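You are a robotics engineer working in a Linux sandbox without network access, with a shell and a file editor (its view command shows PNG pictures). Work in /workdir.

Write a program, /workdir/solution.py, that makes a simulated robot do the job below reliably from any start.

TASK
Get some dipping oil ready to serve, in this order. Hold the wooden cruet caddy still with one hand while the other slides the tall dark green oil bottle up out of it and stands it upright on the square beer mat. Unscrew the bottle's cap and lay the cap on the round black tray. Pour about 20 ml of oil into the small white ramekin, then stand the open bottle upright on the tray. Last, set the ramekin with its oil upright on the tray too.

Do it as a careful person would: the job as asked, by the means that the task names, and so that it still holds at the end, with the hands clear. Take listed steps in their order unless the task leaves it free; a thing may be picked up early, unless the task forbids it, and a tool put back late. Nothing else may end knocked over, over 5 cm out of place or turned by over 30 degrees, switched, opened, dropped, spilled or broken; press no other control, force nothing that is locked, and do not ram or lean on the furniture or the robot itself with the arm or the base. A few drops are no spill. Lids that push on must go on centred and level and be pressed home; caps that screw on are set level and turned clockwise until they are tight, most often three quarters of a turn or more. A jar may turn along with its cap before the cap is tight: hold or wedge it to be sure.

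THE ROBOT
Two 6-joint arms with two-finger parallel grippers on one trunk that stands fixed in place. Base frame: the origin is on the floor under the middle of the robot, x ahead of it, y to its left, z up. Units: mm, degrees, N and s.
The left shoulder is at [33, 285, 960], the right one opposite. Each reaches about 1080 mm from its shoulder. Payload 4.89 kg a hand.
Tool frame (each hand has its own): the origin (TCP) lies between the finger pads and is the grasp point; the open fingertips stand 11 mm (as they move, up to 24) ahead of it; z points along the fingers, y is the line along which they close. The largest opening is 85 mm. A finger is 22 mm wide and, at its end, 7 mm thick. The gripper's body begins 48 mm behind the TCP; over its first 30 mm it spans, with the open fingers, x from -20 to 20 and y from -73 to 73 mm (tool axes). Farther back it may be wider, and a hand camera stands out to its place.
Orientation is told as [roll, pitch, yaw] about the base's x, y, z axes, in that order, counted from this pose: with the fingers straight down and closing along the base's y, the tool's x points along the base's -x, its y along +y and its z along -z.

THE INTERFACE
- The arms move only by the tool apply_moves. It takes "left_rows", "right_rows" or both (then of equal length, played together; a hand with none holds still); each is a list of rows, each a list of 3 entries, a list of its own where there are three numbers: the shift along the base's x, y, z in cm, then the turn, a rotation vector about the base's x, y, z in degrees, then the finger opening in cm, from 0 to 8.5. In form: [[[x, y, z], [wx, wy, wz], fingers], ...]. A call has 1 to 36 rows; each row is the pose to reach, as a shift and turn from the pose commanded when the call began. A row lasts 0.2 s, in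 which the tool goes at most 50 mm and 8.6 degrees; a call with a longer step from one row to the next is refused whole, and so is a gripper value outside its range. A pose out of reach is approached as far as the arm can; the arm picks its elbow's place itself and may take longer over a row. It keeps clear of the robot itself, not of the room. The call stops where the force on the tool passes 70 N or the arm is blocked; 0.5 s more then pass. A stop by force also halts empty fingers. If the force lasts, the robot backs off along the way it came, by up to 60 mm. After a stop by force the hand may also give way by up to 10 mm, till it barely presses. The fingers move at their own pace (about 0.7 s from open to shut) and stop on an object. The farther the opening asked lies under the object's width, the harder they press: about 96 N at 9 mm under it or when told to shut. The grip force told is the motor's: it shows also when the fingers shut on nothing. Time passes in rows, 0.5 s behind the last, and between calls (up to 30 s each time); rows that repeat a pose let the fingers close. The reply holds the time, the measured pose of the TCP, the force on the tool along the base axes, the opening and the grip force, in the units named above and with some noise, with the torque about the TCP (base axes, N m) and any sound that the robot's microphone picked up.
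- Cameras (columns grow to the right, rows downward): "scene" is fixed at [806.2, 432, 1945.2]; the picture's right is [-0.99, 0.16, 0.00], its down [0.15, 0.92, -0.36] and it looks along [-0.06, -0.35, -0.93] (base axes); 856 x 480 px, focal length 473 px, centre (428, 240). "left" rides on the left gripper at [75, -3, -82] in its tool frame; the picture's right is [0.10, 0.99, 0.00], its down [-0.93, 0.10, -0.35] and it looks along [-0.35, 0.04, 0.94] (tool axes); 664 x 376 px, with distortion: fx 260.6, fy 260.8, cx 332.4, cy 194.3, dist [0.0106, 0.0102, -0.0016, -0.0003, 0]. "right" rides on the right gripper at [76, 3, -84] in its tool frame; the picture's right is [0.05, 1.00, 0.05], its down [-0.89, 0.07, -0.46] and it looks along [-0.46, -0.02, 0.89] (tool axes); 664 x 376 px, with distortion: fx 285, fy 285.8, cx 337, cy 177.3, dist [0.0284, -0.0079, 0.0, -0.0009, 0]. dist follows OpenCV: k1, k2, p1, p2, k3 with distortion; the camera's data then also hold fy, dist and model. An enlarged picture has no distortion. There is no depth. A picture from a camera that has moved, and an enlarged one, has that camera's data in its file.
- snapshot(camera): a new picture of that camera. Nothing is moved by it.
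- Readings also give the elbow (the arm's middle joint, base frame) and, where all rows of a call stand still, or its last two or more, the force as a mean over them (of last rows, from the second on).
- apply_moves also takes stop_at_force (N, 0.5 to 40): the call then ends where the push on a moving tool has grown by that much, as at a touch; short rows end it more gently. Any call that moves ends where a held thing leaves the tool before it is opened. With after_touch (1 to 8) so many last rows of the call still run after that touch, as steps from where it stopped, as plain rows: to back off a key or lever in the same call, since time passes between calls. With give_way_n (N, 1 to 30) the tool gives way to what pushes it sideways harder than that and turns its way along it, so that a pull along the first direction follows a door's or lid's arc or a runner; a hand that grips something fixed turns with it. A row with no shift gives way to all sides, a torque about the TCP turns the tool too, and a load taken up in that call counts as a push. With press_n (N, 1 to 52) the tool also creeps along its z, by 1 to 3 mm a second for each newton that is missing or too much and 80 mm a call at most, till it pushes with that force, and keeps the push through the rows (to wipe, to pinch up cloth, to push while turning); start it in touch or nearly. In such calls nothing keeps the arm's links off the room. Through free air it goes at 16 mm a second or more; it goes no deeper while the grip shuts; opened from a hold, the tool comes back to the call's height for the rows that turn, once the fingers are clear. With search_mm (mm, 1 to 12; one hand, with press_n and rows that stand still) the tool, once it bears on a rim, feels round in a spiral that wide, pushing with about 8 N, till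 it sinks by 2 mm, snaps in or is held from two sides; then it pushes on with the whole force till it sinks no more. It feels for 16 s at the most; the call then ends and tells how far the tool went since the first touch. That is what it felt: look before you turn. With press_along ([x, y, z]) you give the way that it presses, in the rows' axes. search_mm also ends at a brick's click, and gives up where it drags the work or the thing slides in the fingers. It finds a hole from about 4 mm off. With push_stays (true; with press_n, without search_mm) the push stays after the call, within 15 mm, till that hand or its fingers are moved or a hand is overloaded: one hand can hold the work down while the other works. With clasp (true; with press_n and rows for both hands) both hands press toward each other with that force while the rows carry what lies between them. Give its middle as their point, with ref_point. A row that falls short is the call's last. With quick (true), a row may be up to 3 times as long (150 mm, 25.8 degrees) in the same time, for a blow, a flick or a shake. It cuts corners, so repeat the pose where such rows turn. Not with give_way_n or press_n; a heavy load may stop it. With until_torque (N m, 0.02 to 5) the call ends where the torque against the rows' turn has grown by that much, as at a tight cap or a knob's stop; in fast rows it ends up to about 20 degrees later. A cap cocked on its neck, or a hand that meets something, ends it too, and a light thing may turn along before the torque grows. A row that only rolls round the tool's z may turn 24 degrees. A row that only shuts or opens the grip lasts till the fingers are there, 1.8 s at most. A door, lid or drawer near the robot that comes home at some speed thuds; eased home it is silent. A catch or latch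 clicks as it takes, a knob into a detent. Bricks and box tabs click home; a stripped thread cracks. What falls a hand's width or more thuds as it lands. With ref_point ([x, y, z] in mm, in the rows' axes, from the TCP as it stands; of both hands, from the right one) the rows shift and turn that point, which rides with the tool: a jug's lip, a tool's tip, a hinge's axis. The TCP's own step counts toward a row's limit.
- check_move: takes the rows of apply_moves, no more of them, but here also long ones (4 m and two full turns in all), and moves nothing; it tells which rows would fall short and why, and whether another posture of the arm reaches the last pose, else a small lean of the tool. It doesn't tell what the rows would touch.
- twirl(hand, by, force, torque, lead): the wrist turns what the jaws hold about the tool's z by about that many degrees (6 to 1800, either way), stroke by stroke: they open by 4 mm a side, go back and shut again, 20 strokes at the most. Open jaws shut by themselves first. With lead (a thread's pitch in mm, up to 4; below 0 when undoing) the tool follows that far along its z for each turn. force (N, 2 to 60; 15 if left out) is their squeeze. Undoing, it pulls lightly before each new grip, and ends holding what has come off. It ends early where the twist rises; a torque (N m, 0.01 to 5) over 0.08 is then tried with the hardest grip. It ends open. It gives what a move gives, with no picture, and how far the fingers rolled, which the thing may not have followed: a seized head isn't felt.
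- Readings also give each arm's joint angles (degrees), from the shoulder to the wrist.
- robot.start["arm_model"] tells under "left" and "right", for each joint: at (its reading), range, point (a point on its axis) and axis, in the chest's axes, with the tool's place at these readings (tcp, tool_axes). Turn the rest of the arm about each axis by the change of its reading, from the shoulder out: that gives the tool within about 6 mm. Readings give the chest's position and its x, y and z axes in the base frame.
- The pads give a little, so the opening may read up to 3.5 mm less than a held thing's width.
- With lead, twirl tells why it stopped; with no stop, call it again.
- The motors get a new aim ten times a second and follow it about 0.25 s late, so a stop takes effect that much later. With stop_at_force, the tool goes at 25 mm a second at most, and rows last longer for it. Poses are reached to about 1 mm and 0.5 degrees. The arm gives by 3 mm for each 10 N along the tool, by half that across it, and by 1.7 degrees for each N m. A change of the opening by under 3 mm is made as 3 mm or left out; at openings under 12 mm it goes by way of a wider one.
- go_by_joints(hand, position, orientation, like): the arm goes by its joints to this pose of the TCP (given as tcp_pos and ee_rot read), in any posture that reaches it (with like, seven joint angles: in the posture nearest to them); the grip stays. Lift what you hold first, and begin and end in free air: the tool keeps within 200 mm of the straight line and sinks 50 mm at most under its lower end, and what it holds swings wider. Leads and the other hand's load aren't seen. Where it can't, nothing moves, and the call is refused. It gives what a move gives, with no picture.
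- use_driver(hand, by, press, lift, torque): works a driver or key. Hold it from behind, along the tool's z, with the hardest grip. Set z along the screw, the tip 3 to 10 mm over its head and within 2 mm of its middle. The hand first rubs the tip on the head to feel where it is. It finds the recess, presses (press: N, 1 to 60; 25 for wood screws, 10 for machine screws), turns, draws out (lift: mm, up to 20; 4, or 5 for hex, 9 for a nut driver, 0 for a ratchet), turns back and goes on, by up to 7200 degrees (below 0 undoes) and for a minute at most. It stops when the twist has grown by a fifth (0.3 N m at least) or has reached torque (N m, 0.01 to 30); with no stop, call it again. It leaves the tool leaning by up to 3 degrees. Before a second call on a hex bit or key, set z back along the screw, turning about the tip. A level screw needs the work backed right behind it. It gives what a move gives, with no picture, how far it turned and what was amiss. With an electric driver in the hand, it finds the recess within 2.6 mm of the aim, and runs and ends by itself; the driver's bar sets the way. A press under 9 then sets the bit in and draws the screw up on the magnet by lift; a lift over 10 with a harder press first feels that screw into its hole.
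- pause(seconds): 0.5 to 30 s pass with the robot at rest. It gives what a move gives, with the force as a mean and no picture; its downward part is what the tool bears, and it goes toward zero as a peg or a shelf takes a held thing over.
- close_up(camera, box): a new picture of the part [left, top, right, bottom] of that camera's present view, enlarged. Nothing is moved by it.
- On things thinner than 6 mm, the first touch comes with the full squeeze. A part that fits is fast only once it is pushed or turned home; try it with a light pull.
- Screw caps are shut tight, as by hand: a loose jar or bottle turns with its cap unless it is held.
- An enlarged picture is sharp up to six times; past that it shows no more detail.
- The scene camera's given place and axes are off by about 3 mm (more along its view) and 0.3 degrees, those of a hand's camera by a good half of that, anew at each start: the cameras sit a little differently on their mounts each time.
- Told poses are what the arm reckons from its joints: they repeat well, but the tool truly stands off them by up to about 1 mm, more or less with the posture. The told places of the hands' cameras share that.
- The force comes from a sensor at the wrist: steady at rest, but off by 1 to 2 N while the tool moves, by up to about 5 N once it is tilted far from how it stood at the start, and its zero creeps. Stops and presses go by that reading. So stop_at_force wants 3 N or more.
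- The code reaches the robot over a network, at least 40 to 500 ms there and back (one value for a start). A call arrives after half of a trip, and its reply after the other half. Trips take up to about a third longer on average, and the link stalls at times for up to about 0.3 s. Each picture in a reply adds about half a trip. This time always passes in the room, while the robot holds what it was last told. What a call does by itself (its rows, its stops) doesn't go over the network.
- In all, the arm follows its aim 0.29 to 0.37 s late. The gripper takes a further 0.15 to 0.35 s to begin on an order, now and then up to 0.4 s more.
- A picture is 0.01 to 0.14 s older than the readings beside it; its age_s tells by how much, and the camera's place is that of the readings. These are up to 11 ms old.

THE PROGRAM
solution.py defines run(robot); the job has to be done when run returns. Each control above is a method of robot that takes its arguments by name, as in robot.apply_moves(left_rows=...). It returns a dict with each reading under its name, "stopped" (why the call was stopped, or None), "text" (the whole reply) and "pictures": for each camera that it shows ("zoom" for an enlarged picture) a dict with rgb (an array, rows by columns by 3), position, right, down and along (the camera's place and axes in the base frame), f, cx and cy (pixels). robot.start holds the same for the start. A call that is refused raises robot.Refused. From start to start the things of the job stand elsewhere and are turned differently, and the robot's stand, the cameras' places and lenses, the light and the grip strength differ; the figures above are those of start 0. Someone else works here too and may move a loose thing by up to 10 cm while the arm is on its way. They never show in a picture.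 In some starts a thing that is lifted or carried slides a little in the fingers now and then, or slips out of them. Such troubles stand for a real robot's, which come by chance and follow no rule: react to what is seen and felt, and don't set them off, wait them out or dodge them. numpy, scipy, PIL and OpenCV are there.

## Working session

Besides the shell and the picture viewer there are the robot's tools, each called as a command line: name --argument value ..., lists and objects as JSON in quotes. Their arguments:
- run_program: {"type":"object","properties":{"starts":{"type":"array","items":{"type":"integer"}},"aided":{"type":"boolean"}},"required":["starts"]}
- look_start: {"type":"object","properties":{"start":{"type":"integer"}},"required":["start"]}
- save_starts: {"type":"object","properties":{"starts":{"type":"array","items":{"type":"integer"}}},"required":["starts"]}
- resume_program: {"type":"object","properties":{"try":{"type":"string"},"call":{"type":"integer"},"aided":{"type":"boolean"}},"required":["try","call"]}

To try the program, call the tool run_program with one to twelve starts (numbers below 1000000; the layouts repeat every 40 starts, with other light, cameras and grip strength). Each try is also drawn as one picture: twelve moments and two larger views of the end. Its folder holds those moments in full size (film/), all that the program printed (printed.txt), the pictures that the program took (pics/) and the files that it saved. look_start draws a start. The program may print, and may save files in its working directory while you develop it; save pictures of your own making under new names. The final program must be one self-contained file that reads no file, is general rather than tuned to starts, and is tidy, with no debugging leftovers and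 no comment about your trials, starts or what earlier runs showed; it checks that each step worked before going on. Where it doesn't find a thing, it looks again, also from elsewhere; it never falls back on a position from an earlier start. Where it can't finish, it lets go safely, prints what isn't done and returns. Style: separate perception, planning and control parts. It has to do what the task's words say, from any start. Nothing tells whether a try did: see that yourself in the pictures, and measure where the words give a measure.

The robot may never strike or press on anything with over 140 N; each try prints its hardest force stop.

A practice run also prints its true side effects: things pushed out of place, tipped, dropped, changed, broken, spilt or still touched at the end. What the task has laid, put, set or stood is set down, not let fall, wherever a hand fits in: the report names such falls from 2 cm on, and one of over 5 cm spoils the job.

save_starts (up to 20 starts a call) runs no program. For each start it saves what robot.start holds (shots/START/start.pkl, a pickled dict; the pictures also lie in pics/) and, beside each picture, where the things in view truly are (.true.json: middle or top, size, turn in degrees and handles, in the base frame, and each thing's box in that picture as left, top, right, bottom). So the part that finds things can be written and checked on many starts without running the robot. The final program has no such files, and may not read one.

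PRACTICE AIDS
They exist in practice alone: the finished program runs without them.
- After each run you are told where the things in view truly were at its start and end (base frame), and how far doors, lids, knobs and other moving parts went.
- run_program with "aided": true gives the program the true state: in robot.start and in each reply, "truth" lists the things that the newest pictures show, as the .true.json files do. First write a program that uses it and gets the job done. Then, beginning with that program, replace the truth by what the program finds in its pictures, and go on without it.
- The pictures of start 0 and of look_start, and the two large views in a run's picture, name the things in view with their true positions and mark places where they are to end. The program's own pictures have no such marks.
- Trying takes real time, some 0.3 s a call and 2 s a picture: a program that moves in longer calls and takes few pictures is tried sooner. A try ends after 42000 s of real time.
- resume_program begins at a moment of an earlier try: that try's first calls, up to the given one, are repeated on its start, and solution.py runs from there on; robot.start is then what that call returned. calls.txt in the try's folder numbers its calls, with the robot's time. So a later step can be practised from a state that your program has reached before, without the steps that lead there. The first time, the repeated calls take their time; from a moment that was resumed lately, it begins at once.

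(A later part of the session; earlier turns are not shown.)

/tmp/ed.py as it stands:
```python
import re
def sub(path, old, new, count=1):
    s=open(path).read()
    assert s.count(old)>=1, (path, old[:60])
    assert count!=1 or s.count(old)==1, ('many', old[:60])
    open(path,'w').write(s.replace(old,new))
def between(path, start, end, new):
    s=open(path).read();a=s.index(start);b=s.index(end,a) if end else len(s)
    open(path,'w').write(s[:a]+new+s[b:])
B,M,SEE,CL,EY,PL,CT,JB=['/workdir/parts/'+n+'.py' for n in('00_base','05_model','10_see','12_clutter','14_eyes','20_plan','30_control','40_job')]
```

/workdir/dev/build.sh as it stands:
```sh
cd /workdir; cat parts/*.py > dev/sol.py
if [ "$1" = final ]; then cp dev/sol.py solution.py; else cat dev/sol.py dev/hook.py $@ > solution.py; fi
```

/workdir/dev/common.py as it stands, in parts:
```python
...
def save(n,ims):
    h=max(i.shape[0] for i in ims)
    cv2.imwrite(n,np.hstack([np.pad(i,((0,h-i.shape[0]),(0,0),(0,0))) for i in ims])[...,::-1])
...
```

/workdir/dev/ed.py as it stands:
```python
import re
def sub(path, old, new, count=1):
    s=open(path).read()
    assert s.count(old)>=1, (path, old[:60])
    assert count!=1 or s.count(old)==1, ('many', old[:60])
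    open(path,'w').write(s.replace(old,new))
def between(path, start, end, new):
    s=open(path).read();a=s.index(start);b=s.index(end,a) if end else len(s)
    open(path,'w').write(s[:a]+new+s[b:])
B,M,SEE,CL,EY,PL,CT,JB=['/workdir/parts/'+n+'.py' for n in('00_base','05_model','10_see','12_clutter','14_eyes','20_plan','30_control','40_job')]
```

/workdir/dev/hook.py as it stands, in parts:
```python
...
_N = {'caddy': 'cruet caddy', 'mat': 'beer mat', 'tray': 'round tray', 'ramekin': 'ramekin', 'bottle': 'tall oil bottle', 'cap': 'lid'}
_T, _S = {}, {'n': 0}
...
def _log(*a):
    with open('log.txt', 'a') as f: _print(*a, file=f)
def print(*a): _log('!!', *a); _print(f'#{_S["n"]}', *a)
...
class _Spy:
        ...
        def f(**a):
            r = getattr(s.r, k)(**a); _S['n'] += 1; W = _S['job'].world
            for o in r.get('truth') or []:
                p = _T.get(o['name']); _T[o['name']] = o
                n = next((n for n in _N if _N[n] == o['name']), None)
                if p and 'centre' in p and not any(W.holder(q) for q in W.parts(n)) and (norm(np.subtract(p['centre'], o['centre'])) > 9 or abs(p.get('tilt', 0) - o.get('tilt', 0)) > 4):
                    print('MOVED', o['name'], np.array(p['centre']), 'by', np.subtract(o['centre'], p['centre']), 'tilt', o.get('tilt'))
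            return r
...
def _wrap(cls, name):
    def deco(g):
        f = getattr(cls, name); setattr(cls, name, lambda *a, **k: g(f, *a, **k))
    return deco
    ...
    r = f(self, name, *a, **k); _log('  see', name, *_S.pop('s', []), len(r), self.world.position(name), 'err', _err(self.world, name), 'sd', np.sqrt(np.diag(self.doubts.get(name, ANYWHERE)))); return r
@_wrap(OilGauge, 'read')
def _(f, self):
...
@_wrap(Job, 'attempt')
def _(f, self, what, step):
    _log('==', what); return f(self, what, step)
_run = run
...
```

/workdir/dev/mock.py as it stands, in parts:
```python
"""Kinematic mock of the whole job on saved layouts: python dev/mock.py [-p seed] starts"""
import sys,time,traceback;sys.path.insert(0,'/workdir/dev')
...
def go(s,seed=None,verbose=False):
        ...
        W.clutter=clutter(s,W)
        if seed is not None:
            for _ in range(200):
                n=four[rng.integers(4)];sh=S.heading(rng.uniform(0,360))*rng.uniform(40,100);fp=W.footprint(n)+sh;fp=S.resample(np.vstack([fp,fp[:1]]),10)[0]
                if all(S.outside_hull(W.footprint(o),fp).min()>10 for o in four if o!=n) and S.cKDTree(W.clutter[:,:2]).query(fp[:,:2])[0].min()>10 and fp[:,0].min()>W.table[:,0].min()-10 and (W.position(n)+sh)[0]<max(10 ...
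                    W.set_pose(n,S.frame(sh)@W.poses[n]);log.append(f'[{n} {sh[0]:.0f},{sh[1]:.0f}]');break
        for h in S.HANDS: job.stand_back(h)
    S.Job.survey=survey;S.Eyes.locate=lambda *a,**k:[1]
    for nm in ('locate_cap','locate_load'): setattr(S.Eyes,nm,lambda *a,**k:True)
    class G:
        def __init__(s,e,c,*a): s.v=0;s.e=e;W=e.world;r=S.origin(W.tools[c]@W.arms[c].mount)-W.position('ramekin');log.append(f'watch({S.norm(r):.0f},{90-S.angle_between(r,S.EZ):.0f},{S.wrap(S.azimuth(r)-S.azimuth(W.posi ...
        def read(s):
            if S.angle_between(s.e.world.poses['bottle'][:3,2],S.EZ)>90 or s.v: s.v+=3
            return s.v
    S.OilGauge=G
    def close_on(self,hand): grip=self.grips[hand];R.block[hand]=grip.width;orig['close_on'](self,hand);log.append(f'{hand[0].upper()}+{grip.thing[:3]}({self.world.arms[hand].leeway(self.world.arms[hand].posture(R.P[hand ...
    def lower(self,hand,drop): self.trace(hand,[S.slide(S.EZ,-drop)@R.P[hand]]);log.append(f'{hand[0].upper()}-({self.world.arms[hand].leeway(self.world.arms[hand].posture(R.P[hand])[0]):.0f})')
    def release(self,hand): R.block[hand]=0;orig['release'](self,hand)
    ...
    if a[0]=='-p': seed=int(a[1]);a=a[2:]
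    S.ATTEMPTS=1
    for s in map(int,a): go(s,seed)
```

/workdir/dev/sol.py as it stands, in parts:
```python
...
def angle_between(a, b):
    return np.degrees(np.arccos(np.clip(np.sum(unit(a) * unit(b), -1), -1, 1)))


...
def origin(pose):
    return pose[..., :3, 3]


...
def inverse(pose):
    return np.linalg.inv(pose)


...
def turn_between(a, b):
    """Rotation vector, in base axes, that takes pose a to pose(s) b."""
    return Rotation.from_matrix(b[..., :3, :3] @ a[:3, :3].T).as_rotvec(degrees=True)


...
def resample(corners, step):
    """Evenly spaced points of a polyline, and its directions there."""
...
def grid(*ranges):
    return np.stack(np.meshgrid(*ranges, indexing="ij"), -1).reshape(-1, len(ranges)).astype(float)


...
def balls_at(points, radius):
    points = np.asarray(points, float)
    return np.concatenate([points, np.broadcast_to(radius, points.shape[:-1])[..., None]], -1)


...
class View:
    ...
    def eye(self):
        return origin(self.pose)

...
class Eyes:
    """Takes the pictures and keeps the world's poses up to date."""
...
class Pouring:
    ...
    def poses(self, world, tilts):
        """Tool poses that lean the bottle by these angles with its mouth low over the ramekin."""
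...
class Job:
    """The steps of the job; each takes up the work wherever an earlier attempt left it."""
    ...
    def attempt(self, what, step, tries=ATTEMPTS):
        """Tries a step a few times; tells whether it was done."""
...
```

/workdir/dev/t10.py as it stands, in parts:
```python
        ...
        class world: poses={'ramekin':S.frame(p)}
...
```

View /tmp/b.png

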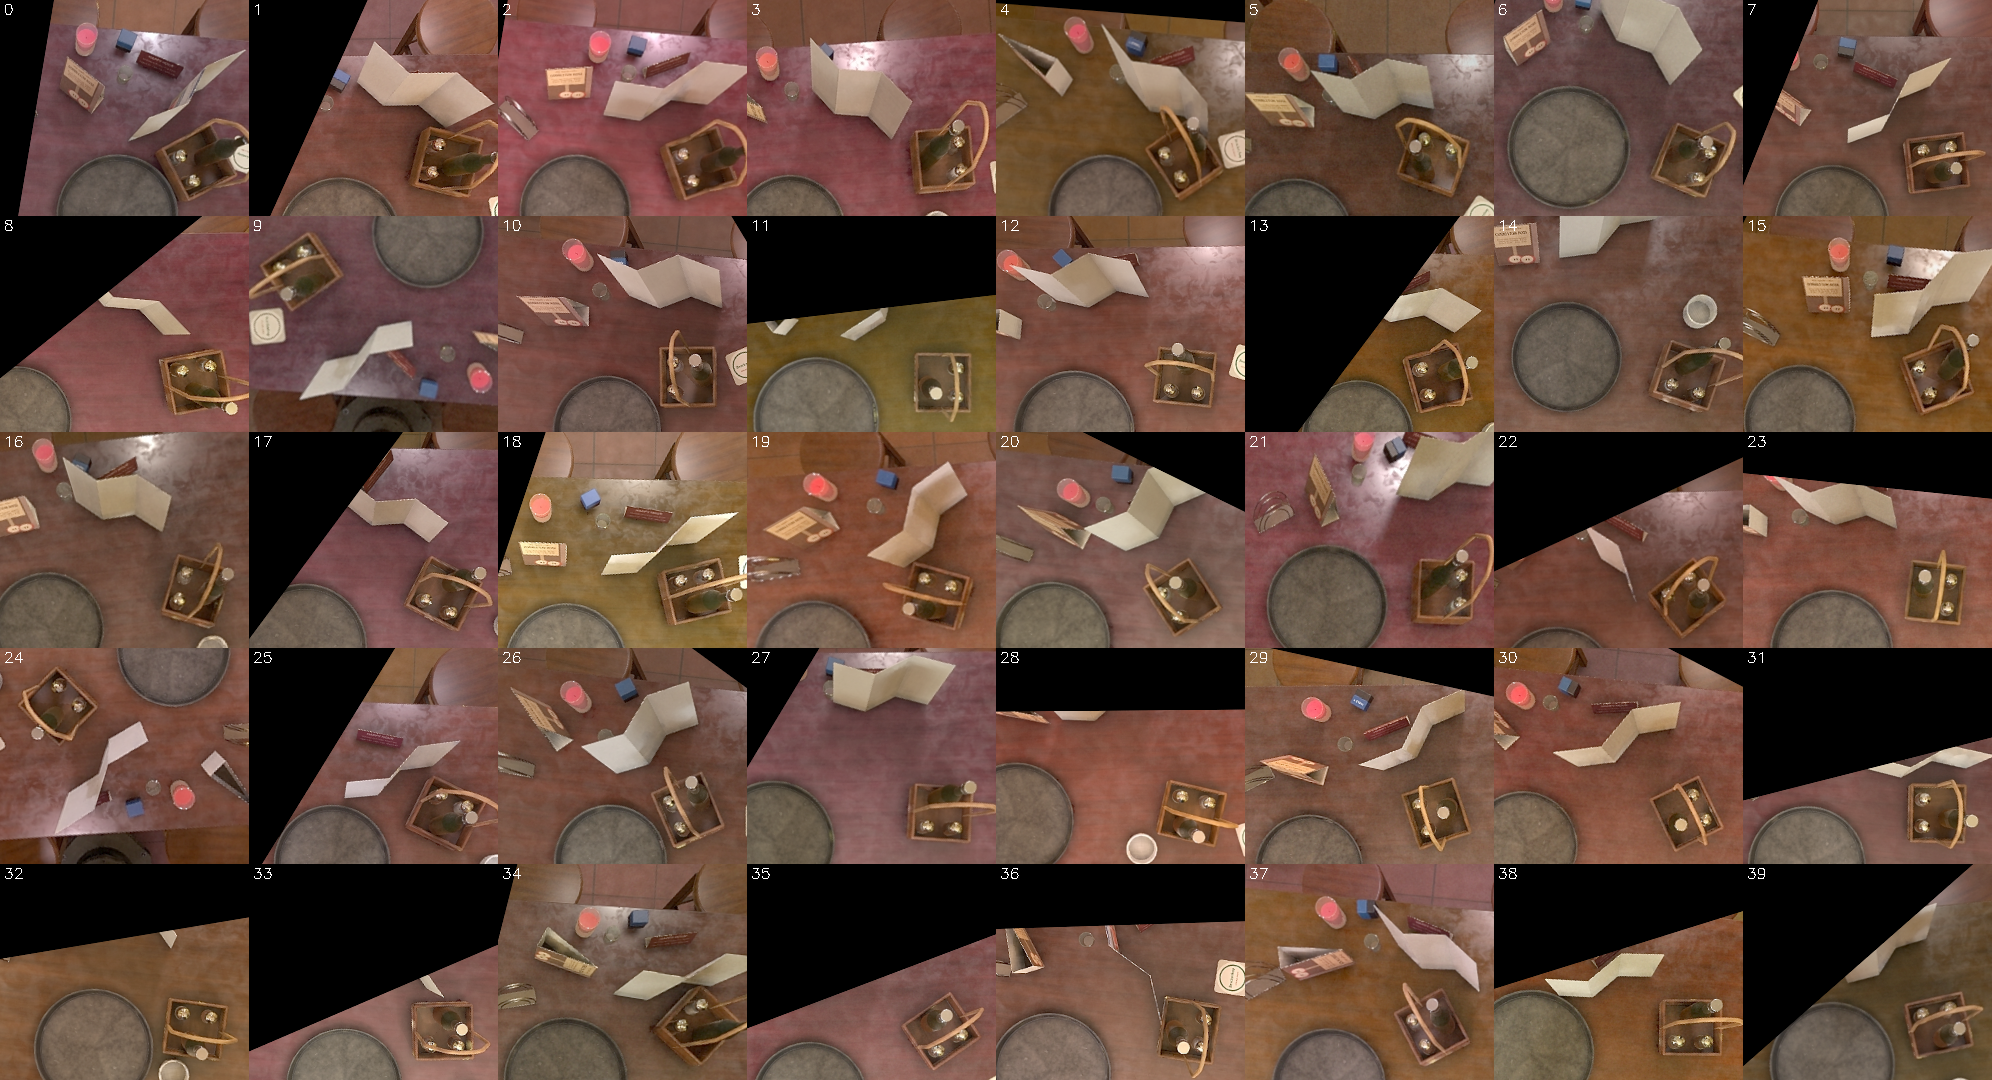

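```bash
cd /workdir && python - <<'EOF'
import sys;sys.path.insert(0,'dev')
from ed import *
sub('dev/mock.py',"    for nm in ('locate_cap','locate_load'): setattr(S.Eyes,nm,lambda *a,**k:True)\n","    S.Eyes.bottle_slide=lambda *a:None\n")
sub('dev/mock.py',"if S.angle_between(s.e.world.poses['bottle'][:3,2],S.EZ)>90 or s.v","if S.angle_between(s.e.world.poses['bottle'][:3,2],S.EZ)>83 or s.v")
sub('dev/mock.py',"    S.ATTEMPTS=1\n","    S.ATTEMPTS=1;S.Job.attempt.__defaults__=(1,)\n")
EOF
cat > dev/truemenu.py <<'EOF'
import sys;sys.path.insert(0,'/workdir/dev')
import numpy as np, sol as S
t=float(sys.argv[1])
for s,poly,h in((24,[(614,93),(674,1),(778,-31),(835,-123)],310),(9,[(564,137),(588,37),(671,-24),(693,-125)],292)):
    c=S.grid(S.TABLE_X,S.TABLE_Y,[747]);c=c[S.cKDTree(S.resample(poly,2)[0]).query(c[:,:2])[0]<t]
    np.save(f'/workdir/dev/cache/clutter{s}.npy',S.balls_at(np.vstack([c+z*S.EZ for z in np.arange(325,0,-20)]),4.5))
EOF
export OMP_NUM_THREADS=1; for t in 10 24; do python dev/truemenu.py $t; python dev/mock.py 9 & python dev/mock.py 24; wait; done
```

```text
 9 cpu10 sim181 R+cad(14) m45 lean0 L+bot(58) L-(35) L+bot(36) HIGH134/4 R-(42) HIGH337/7 L-(20) L+ram(4) HIGH117/5 L-(34) L+bot(24) 
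     !!Trying to pour the oil: no way was found to pour into the ramekin L-(41) 
     !!Not done: pour the oil; stand the bottle on the tray; set the ramekin on the tray
   slow route 7.6 left bottle [ 789. -224.  898.  821.  257.  904.] [ -0. -15.] [ 42.  72.  44. 174. 128.  21.  -3.  46. 104. 214.  74.  -8.] [ 5. 30.] [ 792. -224. 1142.] [ 792. -224.  777.]
24 cpu79 sim128 SLIDE(70,-15) L+cad(48) R+cad(25) m43 lean0 L+bot(58) L-(51) SLIDE(70,15) L+cad(42) L+bot(50) HIGH127/3 
     !!Trying to lay the cap on the tray: no way was found to pass on the cap 
     !!Trying to let go: the left hand finds no clear way 
     !!Not done: lay the cap on the tray; pour the oil; stand the bottle on the tray; set the ramekin on the tray
   slow route 6.5 left bottle [ 725. -256.  898.  950.  321.  904.] [ -0. -30.] [ 47.  70.  49. 174. 132.  24. -12.  56.  78. 192.  53. -21.] [ 5. 30.] [ 728. -256. 1142.] [ 728. -256.  777.]
 9 cpu11 sim98 R+cad(9) m45 lean0 L+bot(58) L-(35) L+bot(34) HIGH131/3 
     !!Trying to lay the cap on the tray: no way was found to pass on the cap 
     !!Trying to let go: the left hand finds no clear way 
     !!Not done: lay the cap on the tray; pour the oil; stand the bottle on the tray; set the ramekin on the tray
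   slow route 5.8 right 0 [ 774.  133. 1009.  500. -234. 1227.] [115.  36.] [  17.   64.   22.   75.   39. -103.   -3.  -19.  103.  106.   73.  -35.] [ 9. 42.] [ 716.  326. 1023.] [773. 353. 749.]
   slow route 5.7 right 0 [ 774.  133. 1009.  500. -234. 1227.] [115.  36.] [  17.   64.   22.   75.   39. -103.   -3.  -19.  103.  106.   73.  -35.] [ 9. 42.] [ 716.  326. 1023.] [773. 353. 749.]
   slow route 5.5 right 0 [ 774.  133. 1009.  500. -234. 1227.] [115.  36.] [  17.   64.   22.   75.   39. -103.   -3.  -19.  103.  106.   73.  -35.] [ 9. 42.] [ 716.  326. 1023.] [773. 353. 749.]
   slow route 5.5 right 0 [ 774.  133. 1009.  500. -234. 1227.] [115.  36.] [  17.   64.   22.   75.   39. -103.   -3.  -19.  103.  106.   73.  -35.] [ 9. 42.] [ 716.  326. 1023.] [773. 353. 749.]
24 cpu144 sim58 SLIDE(105,-30) L+cad(48) R+cad(18) m43 lean0 L+bot(53) L-(51) SLIDE(105,30) 
     !!Trying to leave the caddy in its place: the right hand finds no clear way 
     !!Trying to unscrew the cap: the right hand finds no clear way SLIDE(105,30) 
     !!Trying to leave the caddy in its place: the right hand finds no clear way 
     !!Trying to take the hands away: the right hand finds no clear way 
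     !!Not done: unscrew the cap; lay the cap on the tray; pour the oil; stand the bottle on the tray; set the ramekin on the tray; leave the caddy in its place; take the hands away
```

```bash
cd /workdir && python - <<'EOF'
import sys;sys.path.insert(0,'dev')
from ed import *
sub('dev/hook.py',"@_wrap(OilGauge, 'read')","""_sight = sight
def sight(view, outline, poses, reach, freedom, balls):
    r = _sight(view, outline, poses, reach, freedom, balls)
    if 'b' in _S: _S['b'].append((_S['n'], vars(view), balls, poses[0], r))
    return r
@_wrap(Eyes, 'bottle_slide')
def _(f, self, hand, *a):
    W = self.world; _S['b'] = []; T = _T.get(_N['bottle']); Lid = _T.get('lid'); r = f(self, hand, *a); b = _S.pop('b'); P = W.poses['bottle']
    v = lambda c: np.r_[origin(c), turn_between(np.eye(4), c)[:2]]
    _log('  slide', hand[0], *[f'{w["camera"][0]}#{n}:{s.match:.2f}/{s.in_sight:.2f}{v(inverse(p) @ s.pose)}sd{np.sqrt(np.diag(s.fit_doubt))[::2]}' for n, w, _, p, s in b], '->', None if r is None else v(inverse(P) @ r))
    if r is not None: print('slid', v(inverse(P) @ r))
    if _KEEP: pickle.dump(dict(hand=hand, views=[x[:3] for x in b], pose=P, grip=W.held[hand][1], capped=W.capped, truth=T, lid=Lid), open(f'slide{_S["n"]:03d}.pkl', 'wb'))
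    return r
_KEEP = True
@_wrap(Dosing, 'note')
def _(f, self, oil):
    _log(f'  dash {self.tilt:.2f} x{self.rows} -> {oil:.1f}'); f(self, oil)
@_wrap(OilGauge, 'read')""")
sub('dev/hook.py',"def _(f, self, what, step):\n    _log('==', what); return f(self, what, step)","def _(f, self, what, *a, **k):\n    _log('==', what); return f(self, what, *a, **k)")
EOF
sh dev/build.sh; export OMP_NUM_THREADS=1; python dev/mock.py 3 4 29 & python dev/mock.py 33 22; wait
```

```text
33 cpu14 sim295 SLIDE(35,30) L+cad(25) L+cad(51) m36 lean18 R+bot(23) R-(48) SLIDE(35,-30) L+cad(42) R+bot(50) L-(46) HIGH68/3 watch(336,49,159) R-(16) L+ram(45) HIGH172/6 L-(49)
 3 cpu15 sim291 SLIDE(0,15) R+cad(32) L+cad(40) m37 lean0 R+bot(22) HIGH214/5 R-(66) SLIDE(0,-15) L+cad(50) R+bot(47) L-(50) watch(245,41,-162) R-(33) L+ram(56) HIGH95/4 L-(48)
 4 cpu11 sim284 SLIDE(35,0) L+cad(53) L+cad(39) m37 lean0 R+bot(16) R-(32) SLIDE(35,0) L+cad(57) R+bot(28) L-(55) watch(245,41,-136) R-(33) L+ram(42) HIGH115/4 L-(60)
29 cpu43 sim314 SLIDE(35,-45) L+cad(65) L+cad(46) m40 lean0 R+bot(12) R-(44) SLIDE(35,45) L+cad(65) R+bot(41) L-(49) watch(245,41,-152) R-(50) L+bot(51) L-(48) L+ram(50) L-(58)
22 cpu56 sim308 SLIDE(70,0) L+cad(52) L+cad(44) m39 lean0 R+bot(13) R-(37) SLIDE(70,-0) L+cad(61) R+bot(38) L-(67) watch(245,41,149) R-(48) L+bot(47) L-(51) L+ram(48) L-(59)
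```

run_program --starts '[44,73,54,76]' --aided true

```text
start 44: the program ran to its end; ended at 63 s after 34 calls; force stops 0; side effects: none; picture: runs/015_start44/film.png
truly, at the start (base frame, mm): cruet caddy middle [956.0, 185.0, 933.0], turned 124.0 degrees; tall oil bottle middle [970.0, 151.0, 905.0], turned 136.0 degrees; beer mat middle [1002.0, 27.0, 741.0], turned -166.0 degrees; round tray middle [807.0, 426.0, 751.0], turned 94.0 degrees; ramekin middle [812.0, -128.0, 763.0], turned -105.0 degrees
truly, at the end (base frame, mm): cruet caddy middle [957.0, 185.0, 933.0], turned 124.0 degrees; tall oil bottle middle [971.0, 151.0, 905.0], turned 136.0 degrees; beer mat middle [1002.0, 27.0, 741.0], turned -166.0 degrees; round tray middle [807.0, 426.0, 751.0], turned 94.0 degrees; ramekin middle [812.0, -128.0, 763.0], turned -105.0 degrees
truly, parts that move: menu left panel turns from 172 (shut) to 0 (open) degrees: 41 at the start, 41 to 41 on the way, 41 at the end; menu right panel turns from 172 (shut) to 0 (open) degrees: 43 at the start, 43 to 43 on the way, 43 at the end
#20 Trying to stand the bottle on the beer mat: no way was found to hold the caddy and draw out the bottle
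#20 Trying to stand the bottle on the beer mat: no way was found to hold the caddy and draw out the bottle
#20 Trying to stand the bottle on the beer mat: no way was found to hold the caddy and draw out the bottle
#20 Trying to stand the bottle on the beer mat: no way was found to hold the caddy and draw out the bottle
#34 Not done: stand the bottle on the beer mat; unscrew the cap; lay the cap on the tray; pour the oil; stand the bottle on the tray; set the ramekin on the tray

start 73: the program ran to its end; ended at 522 s after 254 calls; force stops 0; side effects: none; picture: runs/015_start73/film.png
truly, at the start (base frame, mm): cruet caddy middle [992.0, 74.0, 939.0], turned -178.0 degrees; tall oil bottle middle [1036.0, 71.0, 911.0], turned -41.0 degrees; beer mat middle [834.0, -340.0, 747.0], turned 1.0 degrees; round tray middle [819.0, 364.0, 759.0], turned 103.0 degrees; ramekin middle [774.0, -15.0, 770.0], turned 34.0 degrees
truly, at the end (base frame, mm): cruet caddy middle [993.0, 77.0, 939.0], turned -177.0 degrees; tall oil bottle middle [822.0, 258.0, 907.0], turned 45.0 degrees; beer mat middle [834.0, -340.0, 747.0], turned 1.0 degrees; round tray middle [819.0, 364.0, 759.0], turned 103.0 degrees; ramekin middle [856.0, 380.0, 774.0], turned 122.0 degrees
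truly, parts that move: menu left panel turns from 172 (shut) to 0 (open) degrees: 41 at the start, 41 to 41 on the way, 41 at the end; menu right panel turns from 172 (shut) to 0 (open) degrees: 42.9 at the start, 42.9 to 42.9 on the way, 42.9 at the end
#27 MOVED tall oil bottle [1036.   71.  911.] by [-40.  27.   0.] tilt 0
#27 MOVED salt shaker [951. 113. 799.] by [-50. -23.   0.] tilt 0
#27 MOVED pepper shaker [954.  33. 799.] by [-10. -10.   0.] tilt 0
#27 MOVED lid [1036.   71. 1060.] by [-40.  27.   0.] tilt 0
#44 slid [-18.   -0.   -5.    0.    5.7]
#69 MOVED salt shaker [902.  92. 799.] by [49. 23.  0.] tilt 0
#69 MOVED pepper shaker [945.  24. 799.] by [11. 11.  0.] tilt 0
#83 slid [-1.1 -0.   3.5 -0.  -1.9]
#86 slid [-7.3  0.  -2.9 -0.   2.7]
#125 Trying to pour the oil: row 1 steps farther than a row can; nothing moved
#137 slid [ 0.3  0.  -7.  -0.  -0.4]
#143 Trying to pour the oil: row 1 steps farther than a row can; nothing moved
#215 slid [ 4.9  0.  -5.2 -0.  -1.4]
#252 Done, with about 20 ml of oil in the ramekin.

start 54: the program ran to its end; ended at 133 s after 93 calls; force stops 0; side effects: oil cruet tipped; picture: runs/015_start54/film.png
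truly, at the start (base frame, mm): cruet caddy middle [773.0, 76.0, 929.0], turned 161.0 degrees; tall oil bottle middle [808.0, 73.0, 900.0], turned 124.0 degrees; beer mat middle [904.0, -240.0, 737.0], turned -35.0 degrees; round tray middle [837.0, 427.0, 748.0], turned -20.0 degrees; ramekin middle [971.0, 29.0, 759.0], turned 114.0 degrees
truly, at the end (base frame, mm): cruet caddy middle [796.0, 71.0, 929.0], turned 177.0 degrees; tall oil bottle middle [808.0, -42.0, 763.0], turned 84.0 degrees; beer mat middle [904.0, -238.0, 737.0], turned -33.0 degrees; round tray middle [837.0, 427.0, 748.0], turned -20.0 degrees; ramekin middle [971.0, 29.0, 759.0], turned 114.0 degrees
truly, parts that move: menu right panel turns from 172 (shut) to 0 (open) degrees: 43 at the start, 43 to 43 on the way, 43 at the end
#31 MOVED pepper shaker [722.  50. 788.] by [ 15. -10.   0.] tilt 0
#33 slid [ 8.6 -0.  -1.2  0.  -1.8]
#35 MOVED pepper shaker [737.  40. 788.] by [17. -8.  0.] tilt 0
#35 Trying to stand the bottle on the beer mat: the right hand did not arrive (it fell short)
#44 MOVED tall oil bottle [ 931. -249.  895.] by [-16.   1.  -3.] tilt 18
#44 MOVED lid [ 900. -241. 1040.] by [-30.   3.  -6.] tilt 18
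#45 MOVED tall oil bottle [ 915. -248.  892.] by [-120.  112. -129.] tilt 90
#45 MOVED lid [ 870. -238. 1034.] by [-222.  122. -271.] tilt 90
#46 MOVED tall oil bottle [ 795. -136.  763.] by [13. 94.  0.] tilt 90
#46 MOVED lid [ 648. -116.  763.] by [12. 91.  0.] tilt 90
#63 Trying to stand the bottle on the beer mat: the bottle is not to be seen
#77 Trying to stand the bottle on the beer mat: the bottle is not to be seen
#91 Trying to stand the bottle on the beer mat: the bottle is not to be seen
#93 Not done: stand the bottle on the beer mat; unscrew the cap; lay the cap on the tray; pour the oil; stand the bottle on the tray; set the ramekin on the tray

start 76: the program ran to its end; ended at 409 s after 278 calls; force stops 0; side effects: none; picture: runs/015_start76/film.png
truly, at the start (base frame, mm): cruet caddy middle [901.0, 187.0, 942.0], turned -99.0 degrees; tall oil bottle middle [899.0, 226.0, 913.0], turned 33.0 degrees; beer mat middle [1053.0, 49.0, 750.0], turned -8.0 degrees; round tray middle [764.0, 597.0, 762.0], turned -98.0 degrees; ramekin middle [626.0, 74.0, 772.0], turned 60.0 degrees
truly, at the end (base frame, mm): cruet caddy middle [900.0, 188.0, 942.0], turned -99.0 degrees; tall oil bottle middle [776.0, 541.0, 910.0], turned 93.0 degrees; beer mat middle [1053.0, 49.0, 750.0], turned -8.0 degrees; round tray middle [764.0, 597.0, 762.0], turned -98.0 degrees; ramekin middle [666.0, 579.0, 776.0], turned -136.0 degrees
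truly, parts that move: menu left panel turns from 172 (shut) to 0 (open) degrees: 41 at the start, 41 to 41 on the way, 41 at the end; menu right panel turns from 172 (shut) to 0 (open) degrees: 43 at the start, 43 to 43 on the way, 43 at the end
#60 slid [-0.5  0.  -7.7 -0.  -0.3]
#114 Trying to pour the oil: row 1 steps farther than a row can; nothing moved
#130 slid [ 9.1  0.  -4.7 -0.  -0.5]
#136 Trying to pour the oil: row 1 steps farther than a row can; nothing moved
#176 slid [-6.4 -0.   6.2 -0.   0.4]
#185 slid [-7.1 -0.   1.8 -0.   3.9]
#210 slid [-5.4 -0.  -0.1  0.   2.7]
#249 Trying to set the ramekin on the tray: the ramekin slipped out of the left hand
#276 Done, with about 29 ml of oil in the ramekin.
```

```bash
cd /workdir; sed -n 9,45p runs/015_start54/log.txt | cut -c1-250; for s in 73 76; do echo; grep -B1 '  slide' runs/015_start$s/log.txt | grep -v '^--' | sed -E 's/ \[.*w [0-9.]+ +/ /' | cut -c1-210; done
```

```text
table 738.7608235984928 scene err [ 1.2 -3.3 -2.1] clutter 14037 tray 324.49528890325166 [331.0, 331.0, 25.0] mat [ 0.9 -2.3  2.6] ramekin [ 1.5 -2.8  2.7] tray [ 2.9 -6.6  2.3] caddy [ 1.5 -3.8  1.7] bottle [ 1.9 -1.6  2.6]
== stand the bottle on the beer mat
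21 26.6 l travel 13 [735.1 157.1 930.7] F [ 2.7 -2.  -3. ] M [-0.06, -0.26, 0.26] w 34.6   
  see caddy r#22:0.76/0.93 s#23:0.83/1.00 2 [774.6  72.3 738.9] err [ 1.6 -3.7  1.9] sd [2.4 2.6 2. ]
24 31.1 l reach_in 12 [787.9 149.8 914. ] F [ 2.5 -2.2 -2.9] M [-0.04, -0.24, 0.29] w 34.6   
25 33.4 l set_fingers 2 [788.  150.3 913.9] F [ 3.2  0.2 -2.7] M [0.2, -0.26, 0.31] w 9.0   
26 38.2 r travel 18 [ 827.2    5.3 1008.9] F [-1.5  0.5 -2.7] M [0.31, 0.06, -0.27] w 46.4   
  see bottle r#27:0.88/1.00 l#28:0.82/0.45 2 [808.9  71.5 746. ] err [ 0.9 -0.5  2.5] sd [2.  2.5 2.5]
29 42.8 r reach_in 14 [811.5  64.1 987.3] F [-1.   1.  -2.4] M [0.24, 0.07, -0.18] w 46.4   
30 45.0 r set_fingers 2 [811.4  63.9 987.4] F [-2.   0.6 -2.3] M [0.28, 0.09, -0.23] w 21.8   
!! MOVED pepper shaker [722.  50. 788.] by [ 15. -10.   0.] tilt 0
31 50.1 r take 21 [ 832.1  -19.3 1092.2] F [-5.   6.6 -8.8] M [1.76, 1.11, -0.24] w 21.1   bottle off [-5.6 -0.2 41.8] tilt 3.1/6
  slide r l#32:0.68/0.47[ 0.2 -0.4 -2.2  0.2 -2.7]sd[30.4  8.4 10.3] r#33:0.42/0.32[  5.6  -0.1 -20.7   1.5 -20.6]sd[ 31.7 100.   22.8] -> [ 8.6 -0.  -1.2  0.  -1.8]
!! slid [ 8.6 -0.  -1.2  0.  -1.8]
  see mat s#34:1.00/0.40 1 [ 904.8 -242.3  738.8] err [ 0.8 -2.3  2.6] sd [2.9 2.8 2.1]
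!! MOVED pepper shaker [737.  40. 788.] by [17. -8.  0.] tilt 0
35 57.6 r travel 26 [ 898.8 -243.3 1018.5] F [-0.1  1.1 -5.2] M [0.06, 0.33, -0.17] w 21.1   bottle off [-26.6  -0.2  34.7] tilt 3.7/9
!! Trying to stand the bottle on the beer mat: the right hand did not arrive (it fell short)
  see mat s#36:0.66/0.67 1 [ 904.9 -242.3  738.6] err [ 0.9 -2.3  2.4] sd [2.9 2.9 2.9]
37 59.6 r travel 3 [ 896.5 -240.1 1019.2] F [ 0.1  0.6 -5.2] M [0.09, 0.39, -0.1] w 21.1   bottle off [-27.2   0.   34.7] tilt 0.5/13
  slide r l#38:0.45/0.40[ 9.3  1.7 -6.4  5.6 -2.8]sd[ 70.1 100.   61.8] r#39:0.42/0.32[ 15.4  -1.3 -18.2  -0.2  -9.1]sd[ 32.6 100.   22.4] -> None
  see mat s#40:0.72/0.69 1 [ 904.8 -242.3  738.4] err [ 0.8 -2.3  2.2] sd [3.  2.9 3.4]
41 62.1 r put 1 [ 897.  -240.3 1017.7] F [ 0.1  1.5 -5.5] M [0.04, 0.37, -0.21] w 21.1   bottle off [-26.8   0.2  34.8] tilt 0.2/12
42 63.4 r lower 25 [ 896.7 -239.9 1015.3] F [-0.5  0.9 -2. ] M [0.1, 0.43, -0.11] w 21.1 stopped in row 3 (right hand): the force on the tool changed by as much as was asked; the commanded pose now l  bottle off [-26.5  -0.3  34.6] tilt 0.2/12
43 64.7 r lower 25 [ 896.6 -239.9 1015.3] F [ 0.   1.3 -2.3] M [0.06, 0.17, -0.16] w 21.1 stopped in row 3 (right hand): the force on the tool changed by as much as was asked; the commanded pose now l  bottle off [-26.6  -0.3  34.6] tilt 0.2/12
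!! MOVED tall oil bottle [ 931. -249.  895.] by [-16.   1.  -3.] tilt 18
!! MOVED lid [ 900. -241. 1040.] by [-30.   3.  -6.] tilt 18
44 66.7 r set_fingers 2 [ 896.3 -239.9 1015.7] F [-0.4  1.7  1.6] M [-0.02, 0.16, -0.22] w 46.1   
!! MOVED tall oil bottle [ 915. -248.  892.] by [-120.  112. -129.] tilt 90
!! MOVED lid [ 870. -238. 1034.] by [-222.  122. -271.] tilt 90
45 68.6 r release 5 [ 838.2 -224.8 1038.9] F [-0.4  0.9  0.1] M [0.0, 0.08, -0.13] w 45.4  {'heard': 'thud'} 
!! MOVED tall oil bottle [ 795. -136.  763.] by [13. 94.  0.] tilt 90
!! MOVED lid [ 648. -116.  763.] by [12. 91.  0.] tilt 90
46 70.5 l set_fingers 2 [788.3 149.9 913.8] F [ 3.1 -2.  -2.9] M [-0.05, -0.2, 0.25] w 34.6   
47 72.5 l release 5 [737.3 156.9 933.2] F [ 3.2 -2.2 -3.1] M [-0.04, -0.25, 0.28] w 34.6   
  see bottle r#48:NONE l#49:NONE 0 [ 905.6 -242.6  740.5] err [  97.6 -200.6  134. ] sd [2.  2.5 2.5]
50 78.4 l travel 19 [ 817.   -92.8 1197.9] F [ 1.2 -1.6 -1.1] M [0.1, 0.09, 0.04] w 34.6   

42 90.7 r take 31 bottle off [ 6.8 -0.1  4. ] tilt 17.8/14
  slide r l#43:0.97/0.45[ -4.3 -16.4  -6.9   1.9   3.2]sd[12.8  5.9  4.2] r#44:0.71/0.32[17.9 -0.9  1.5  1.2 14.7]sd[23.9 68.2 18.6] -> [-18.   -0.   -5.    0.    5.7]
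47 98.3 r travel 17 bottle off [ 9.4 -0.6  4.6] tilt 0.6/1
  slide r l#48:0.97/0.48[-4.7 -3.  -5.1 -1.1 -1.1]sd[27.5  9.3  7.2] r#49:0.94/0.21[-4.1 -0.4 -0.  -0.  -3.1]sd[ 39.1 100.   31.6] -> None
81 165.5 r take 4 bottle off [ 6.2 -0.3  2.4] tilt 0.2/0
  slide r l#82:0.84/0.49[  5.2  -4.9 -14.1  -3.9  -8.1]sd[46.8 43.9 30.7] r#83:1.00/0.23[-10.5   0.9   0.1  -0.    0.5]sd[ 13.6 100.   11.8] -> [-1.1 -0.   3.5 -0.  -1.9]
84 174.4 r travel 30 bottle off [ 0.1 -0.6  5.9] tilt 0.2/2
  slide r l#85:0.88/0.92[-6.3 -3.8 -5.7 -0.4  2.8]sd[15.1 14.7  3.3] r#86:0.94/0.22[ -4.9   0.9 -20.9  -1.1   0.2]sd[ 12.5 100.   16.3] -> [-7.3  0.  -2.9 -0.   2.7]
87 177.5 r travel 2 bottle off [0.4 0.  3. ] tilt 0.3/0
  slide r l#88:0.86/0.93[-6.2 -4.5 -4.7 -0.5 -0.7]sd[16.3 13.6  3.7] r#89:0.95/0.23[ -3.9   1.4 -13.7  -1.7  -3.4]sd[ 11.6 100.   11.8] -> None
118 264.1 r lean 1 bottle off [0.6 0.5 2.9] tilt 60.2/60
  slide r l#119:0.61/0.74[  1.5   2.3 -14.1  -1.5   3. ]sd[ 8.9 87.3  5.5] r#120:0.95/0.26[-5.1 -0.  -9.3  1.6 -7.6]sd[ 14.1 100.   13. ] -> None
  dash 67.00 x4 -> 0.0
  slide r l#123:0.57/0.70[  3.    1.7 -16.2  -2.    2.9]sd[ 9.2 85.2  5.9] r#124:0.95/0.25[-5.1  0.1 -9.3  1.7 -7.5]sd[ 15.6 100.   14. ] -> None
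135 296.0 r lean 3 bottle off [ 0.7 -0.4  2.7] tilt 65.8/66
  slide r l#136:0.67/0.74[ -6.3  -1.4 -22.    0.9  -3.9]sd[11.9 16.   3.8] r#137:0.94/0.24[-2.   0.3  0.   0.1 -0.2]sd[ 16.6 100.   14.2] -> [ 0.3  0.  -7.  -0.  -0.4]
  dash 71.92 x4 -> 0.0
  slide r l#141:0.77/0.56[-10.2  -2.  -15.8   1.6  -3.3]sd[10.5 15.2  3.3] r#142:0.94/0.21[-1.5  0.4  0.   0.1  0.8]sd[ 20.2 100.   16.9] -> None
153 329.1 r lean 4 bottle off [ 0.3 -0.  -4.3] tilt 70.3/70
  slide r l#154:0.57/0.70[ 2.8  7.9 31.   1.9 12.6]sd[23.  19.9  9.5] r#155:0.94/0.22[-2.5  0.   8.   0.6 -0.9]sd[ 20.8 100.   16. ] -> None
  dash 77.09 x4 -> 0.0
  slide r l#158:0.56/0.68[ 2.7 -3.   9.7 -0.7  1.5]sd[ 8.7 17.9  2.7] r#159:0.88/0.21[-1.7  0.3  0.   0.2 -0.1]sd[ 20.1 100.   17.3] -> None
  dash 80.34 x4 -> 0.0
  slide r l#162:0.67/0.71[ 3.9 -3.8 11.9 -0.2  1.8]sd[ 7.  16.4  2.3] r#163:0.84/0.25[-5.6 -0.5 -0.2  1.4 -5.5]sd[ 19.5 100.   16.5] -> None
  dash 82.24 x4 -> 0.0
  slide r l#166:0.64/0.71[ 3.3 -5.4 14.7 -0.1  2.3]sd[ 6.8 17.4  2.4] r#167:0.89/0.24[-5.1 -0.6 -0.1  1.5 -4.6]sd[ 18.8 100.   17.1] -> None
  dash 83.56 x4 -> 0.0
  slide r l#170:0.64/0.76[ -7.5   4.2 -15.8  -1.4  -1.7]sd[ 8.8 19.8  2.6] r#171:0.84/0.25[-0.6  0.9 -2.  -0.   0.7]sd[ 15.2 100.   15. ] -> None
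  dash 84.66 x4 -> 0.0
  slide r l#174:0.64/0.71[ 1.4 -3.1  7.9  0.3  1. ]sd[ 8.1 21.9  2.6] r#175:0.80/0.26[ -3.    0.  -23.8   0.6  -2.1]sd[ 12.1 100.   15.6] -> None
  dash 85.76 x4 -> 0.0
  slide r l#178:0.70/0.78[-3.4  2.5 -6.6 -0.7 -0.7]sd[ 7.9 20.4  2.5] r#179:0.82/0.22[-5.6 -0.  -0.7  0.9 -4.2]sd[ 21.  100.   19.3] -> None
  dash 86.86 x4 -> 0.0
  slide r l#182:0.61/0.73[ 6.9 -9.7 26.1  2.2  2.3]sd[ 6.4 21.7  2.2] r#183:0.81/0.21[-3.4 -0.  -0.6  0.4 -1.9]sd[ 25.1 100.   22. ] -> None
  dash 87.96 x4 -> 0.0
  slide r l#186:0.74/0.81[-1.  -0.1  0.5 -0.3  0. ]sd[ 5.7 15.5  1.8] r#187:0.82/0.22[-0.3  0.6 -0.5 -0.1  1.3]sd[ 18.9 100.   18. ] -> None
  dash 89.06 x4 -> 0.0
  slide r l#190:0.75/0.83[-2.   1.4 -2.6 -0.6 -0.3]sd[ 5.4 15.6  1.8] r#191:0.94/0.21[-1.7  0.3  0.1 -0.  -0.1]sd[ 21.3 100.   19. ] -> None
  dash 90.16 x4 -> 0.0
  slide r l#194:0.73/0.81[ 2.1 -5.8 12.5  1.3  1.1]sd[ 4.6 14.   1.5] r#195:0.94/0.22[-1.   0.9 -0.  -0.2  0.4]sd[ 16.7 100.   14.7] -> None
  dash 91.26 x4 -> 5.0
  slide r l#198:0.67/0.81[ 2.5 -7.1 14.1  1.7  1.1]sd[ 4.6 15.2  1.5] r#199:0.94/0.22[-0.4  0.7 -0.  -0.2  0.8]sd[ 16.8 100.   14.7] -> None
  dash 91.44 x4 -> 7.0
  slide r l#202:0.73/0.85[-0.3 -1.   3.3  0.2  0.2]sd[ 4.8 15.3  1.6] r#203:0.88/0.22[ -2.3   0.3 -18.6   0.2  -1. ]sd[ 13.7 100.   15.8] -> None
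  dash 91.77 x4 -> 12.7
  slide r l#206:0.68/0.84[ 1.1  0.2  1.5 -0.   0.1]sd[ 5.4 19.6  1.7] r#207:0.90/0.26[ -1.1   0.2 -23.4   0.4  -1.6]sd[ 11.6 100.   14.5] -> None
213 446.0 r travel 25 bottle off [-1.9  0.1  5.3] tilt 0.3/2
  slide r l#214:0.91/0.95[ -3.5 -20.  -15.    3.3  -2.8]sd[ 8.9 13.1  2.6] r#215:1.00/0.22[-0.8  0.5 -0.   0.2 -1.5]sd[ 19.9 100.   16.4] -> [ 4.9  0.  -5.2 -0.  -1.4]
216 448.9 r travel 1 bottle off [ 1.  -0.3  4.3] tilt 0.2/1
  slide r l#217:0.84/0.95[ -5.3 -15.9 -11.7   2.2  -1.1]sd[ 9.6 15.2  2.6] r#218:1.00/0.24[-2.1  0.5  0.   0.   0.7]sd[ 17.9 100.   14.8] -> None

31 45.0 r take 27 bottle off [-0.6 -1.  -2.7] tilt 12.8/13
  slide r l#32:0.78/0.49[-0.5  5.2  1.4 -0.9  0.1]sd[9.8 6.5 3. ] r#33:1.00/0.32[-4.2 -0.3 -0.   0.2 -0.6]sd[ 20.8 100.   12.7] -> None
35 49.6 r travel 17 bottle off [ 1.3 -1.5 -2.3] tilt 0.4/0
  slide r l#36:0.94/0.58[-4.9  4.3 -0.2 -2.8 -2. ]sd[ 26.9 100.   10.8] r#37:0.96/0.34[ 1.9 -0.   0.1 -0.1  2.2]sd[ 20.1 100.   12.2] -> None
55 76.1 r take 4 bottle off [ 0.8 -1.8 -2.6] tilt 0.3/0
  slide r l#56:0.94/0.69[-2.1 -0.8  1.6  0.4 -0.1]sd[19.7 10.9  2.9] r#57:0.92/0.32[1.8 0.1 0.2 0.1 1.9]sd[ 28.5 100.   16.6] -> None
58 79.9 r travel 13 bottle off [ 1.5 -1.5 -2.4] tilt 0.3/0
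  slide r l#59:0.78/0.85[-6.8  9.6 -4.1 -3.6 -1.6]sd[14.6 17.6  2.1] r#60:0.88/0.32[ 1.8  0.6  0.2 -0.2  1.9]sd[ 22.1 100.   12.7] -> [-0.5  0.  -7.7 -0.  -0.3]
61 82.1 r travel 5 bottle off [  0.2  -1.4 -10. ] tilt 0.1/0
  slide r l#62:0.78/0.83[-1.3 -0.5 -4.7 -3.3 -0.6]sd[ 9.6 18.9  1.3] r#63:0.71/0.29[-26.8  -1.9  -1.8   1.  -11.1]sd[ 29.3 100.   16.2] -> None
73 102.6 r take 4 bottle off [-0.7 -1.5 -2.7] tilt 0.2/0
  slide r l#74:0.77/0.87[-1.  -8.2 -8.7 -1.9  0.3]sd[ 4.  19.9  0.8] r#75:0.96/0.33[-1.4  0.5  4.2  0.2 -0.5]sd[13.5 10.7 10.1] -> None
76 106.5 r travel 13 bottle off [-0.2 -0.8 -3.1] tilt 0.0/0
  slide r l#77:0.91/0.90[ 0.4 -4.  -1.7  1.1  0.2]sd[ 5.1 12.1  1. ] r#78:1.00/0.33[0.4 0.  4.  0.2 0.5]sd[13.7 10.1 10.2] -> None
107 177.4 r lean 1 bottle off [ 0.4 -0.7 -3. ] tilt 60.0/60
  slide r l#108:0.71/0.95[-2.1  0.  -8.1 -0.2  0.6]sd[ 6.  15.7  2.2] r#109:1.00/0.36[-0.7  0.5  0.1  0.4 -2. ]sd[15.4 12.6 11.9] -> None
  dash 67.00 x4 -> 0.0
  slide r l#112:0.70/1.00[ -2.2  -0.8 -13.1  -0.3   0.7]sd[ 5.9 13.9  2. ] r#113:1.00/0.36[-0.8  0.   0.6  0.5 -1.9]sd[15.3 12.4 11.9] -> None
124 199.4 r lean 3 bottle off [-0.3 -0.9 -3.1] tilt 65.8/66
  slide r l#125:0.62/0.94[-1.6  0.7  4.6 -0.4  0.7]sd[ 5.9 25.1  4.4] r#126:0.97/0.38[-1.2  1.   1.9 -0.1 -1.2]sd[12.3 11.7  9.8] -> None
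  dash 72.92 x4 -> 0.0
  slide r l#129:0.63/0.97[13.  -5.9  4.4 -0.3 -1.6]sd[ 5.4 19.9  2.5] r#130:0.97/0.38[-1.1  0.6  1.7  0.2 -1.2]sd[12.3 11.6  9.7] -> [ 9.1  0.  -4.7 -0.  -0.5]
  dash 76.93 x4 -> 0.0
  slide r l#134:0.47/0.92[-7.4 12.2 14.2  2.6 -3.4]sd[ 7.7 18.9  3.3] r#135:0.97/0.38[-7.4  0.6  6.5  0.1 -0.6]sd[12.8 10.   9.3] -> None
146 229.6 r lean 7 bottle off [ 6.7 -1.  -7.5] tilt 73.1/73
  slide r l#147:0.40/1.00[-5.5  9.   6.8  0.1  4. ]sd[ 5.4 22.4  1.4] r#148:1.00/0.38[-6.6  1.2  6.8 -0.   0.5]sd[12.3  9.6  9.1] -> None
  dash 80.25 x4 -> 0.0
  slide r l#151:0.39/1.00[-3.4  3.9 -0.7 -1.5  2.5]sd[ 5.7 23.7  1.6] r#152:1.00/0.38[-7.7  0.5  6.4  0.1 -0.4]sd[12.2  9.9  9. ] -> None
  dash 82.17 x4 -> 0.0
  slide r l#155:0.53/1.00[ 0.2 -2.8 25.5  1.1  2.9]sd[ 4.2 14.2  1.1] r#156:1.00/0.38[-7.   0.7  5.7  0.2 -0.4]sd[12.9 10.5  9.6] -> None
  dash 83.52 x4 -> 0.0
  slide r l#159:0.37/1.00[-4.9  0.6  4.   1.   1.2]sd[ 5.  21.2  1.5] r#160:0.97/0.39[-7.6  0.9  6.8  0.1 -0.1]sd[12.2  9.7  9. ] -> None
  dash 84.62 x4 -> 0.0
  slide r l#163:0.54/0.80[ 14.1 -22.2 -23.8  -5.    0.5]sd[15.  40.5  6.8] r#164:1.00/0.36[-6.5 -0.1  6.9  0.6  0.5]sd[15.4  9.7 10.9] -> None
  dash 85.72 x4 -> 0.0
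  slide r l#167:0.30/0.95[-6.1  2.  -0.8 -0.3  1.1]sd[ 4.  27.5  2.6] r#168:1.00/0.38[-6.4  0.5  7.8  0.3  0.7]sd[12.7  8.9  9.1] -> None
  dash 86.82 x4 -> 0.0
  slide r l#171:0.55/0.85[-5.1 -3.  11.7 -0.5  0.9]sd[ 3.5 32.9  2.6] r#172:1.00/0.37[-7.1  0.5  7.3  0.2  0.6]sd[12.7  9.4  9.2] -> None
  dash 87.92 x4 -> 0.0
  slide r l#175:0.69/0.80[-5.9 -1.8  4.8 -1.2  0.1]sd[ 3.5 25.9  2. ] r#176:0.97/0.38[-7.4  0.8  7.1  0.   0.1]sd[14.6  9.7 10.4] -> [-6.4 -0.   6.2 -0.   0.4]
  dash 88.02 x4 -> 0.0
  slide r l#180:0.67/0.87[-0.3 -1.8 -5.  -1.8 -0.3]sd[ 3.3 26.9  1.8] r#181:1.00/0.38[0.1 0.9 1.2 0.2 0.9]sd[12.6  9.2  9.7] -> None
  dash 89.12 x4 -> 0.0
  slide r l#184:0.72/0.89[ 1.4  2.7 -2.1 -0.3  4. ]sd[ 2.9 22.7  0.7] r#185:0.93/0.36[ 2.4  0.7  1.7 -0.1  5. ]sd[10.7  9.8  8.6] -> [-7.1 -0.   1.8 -0.   3.9]
  dash 89.22 x4 -> 0.0
  slide r l#189:0.57/1.00[-2.4  0.5  4.2  0.5  1. ]sd[ 3.8 15.7  1.1] r#190:1.00/0.36[ 1.1  0.2  0.1 -0.   1.2]sd[10.1  9.2  8.1] -> None
  dash 90.32 x4 -> 0.0
  slide r l#193:0.68/0.98[ 0.1 -1.4 13.8  1.6  0.1]sd[ 3.2 14.8  0.9] r#194:1.00/0.36[ 1.   0.7  1.2 -0.1  1.6]sd[10.1  9.   8. ] -> None
  dash 91.42 x4 -> 0.8
  slide r l#197:0.60/0.95[-0.  -1.3 13.8  2.6 -0.3]sd[ 3.3 16.5  1.2] r#198:0.96/0.36[ 0.4  0.7  0.8 -0.1  1. ]sd[10.1  9.2  8.2] -> None
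  dash 91.83 x4 -> 7.2
  slide r l#201:0.66/0.93[ 0.8  4.1 -0.8  0.6 -0.1]sd[ 3.  25.   0.7] r#202:0.93/0.37[ 0.9  0.9  1.  -0.2  1.6]sd[10.1  9.2  8. ] -> None
208 313.4 r travel 13 bottle off [-1.  -1.3 -0.6] tilt 0.0/3
  slide r l#209:0.92/0.81[-0.   0.2 -0.6  0.1  3. ]sd[12.8 14.5  3.3] r#210:1.00/0.30[-0.3 -0.7  0.8  0.2  2.6]sd[15.5 12.4 12.1] -> [-5.4 -0.  -0.1  0.   2.7]
211 317.1 r travel 12 bottle off [ 0.7 -0.8  5.2] tilt 0.1/0
  slide r l#212:0.80/0.71[ -4.4  -9.4 -20.   -3.8   0.5]sd[ 8.5 37.3  6. ] r#213:0.96/0.30[-1.3  0.1 -5.1  0.4  0.2]sd[11.4 21.2  9.5] -> None
224 342.2 l take 4 bottle off [ 0.7 -0.6 -2.7] tilt 0.1/0
  slide l r#225:0.93/0.94[ -0.7  19.3 -10.1  -5.7   0.4]sd[ 3.6 10.9  0.7] l#226:1.00/0.28[-4.6 -0.4 -0.   0.1 -0.9]sd[ 14.4 100.   11.7] -> None
227 349.4 l travel 24 bottle off [ 0.8 -1.1 -2.3] tilt 0.3/0
  slide l l#228:0.95/0.26[ -9.5  -0.9 -14.9   0.7  -2.6]sd[ 14.2 100.   12.5] r#229:1.00/0.35[-2.6  2.2 -1.   0.2 -1. ]sd[69.  24.2 19.7] -> None
```

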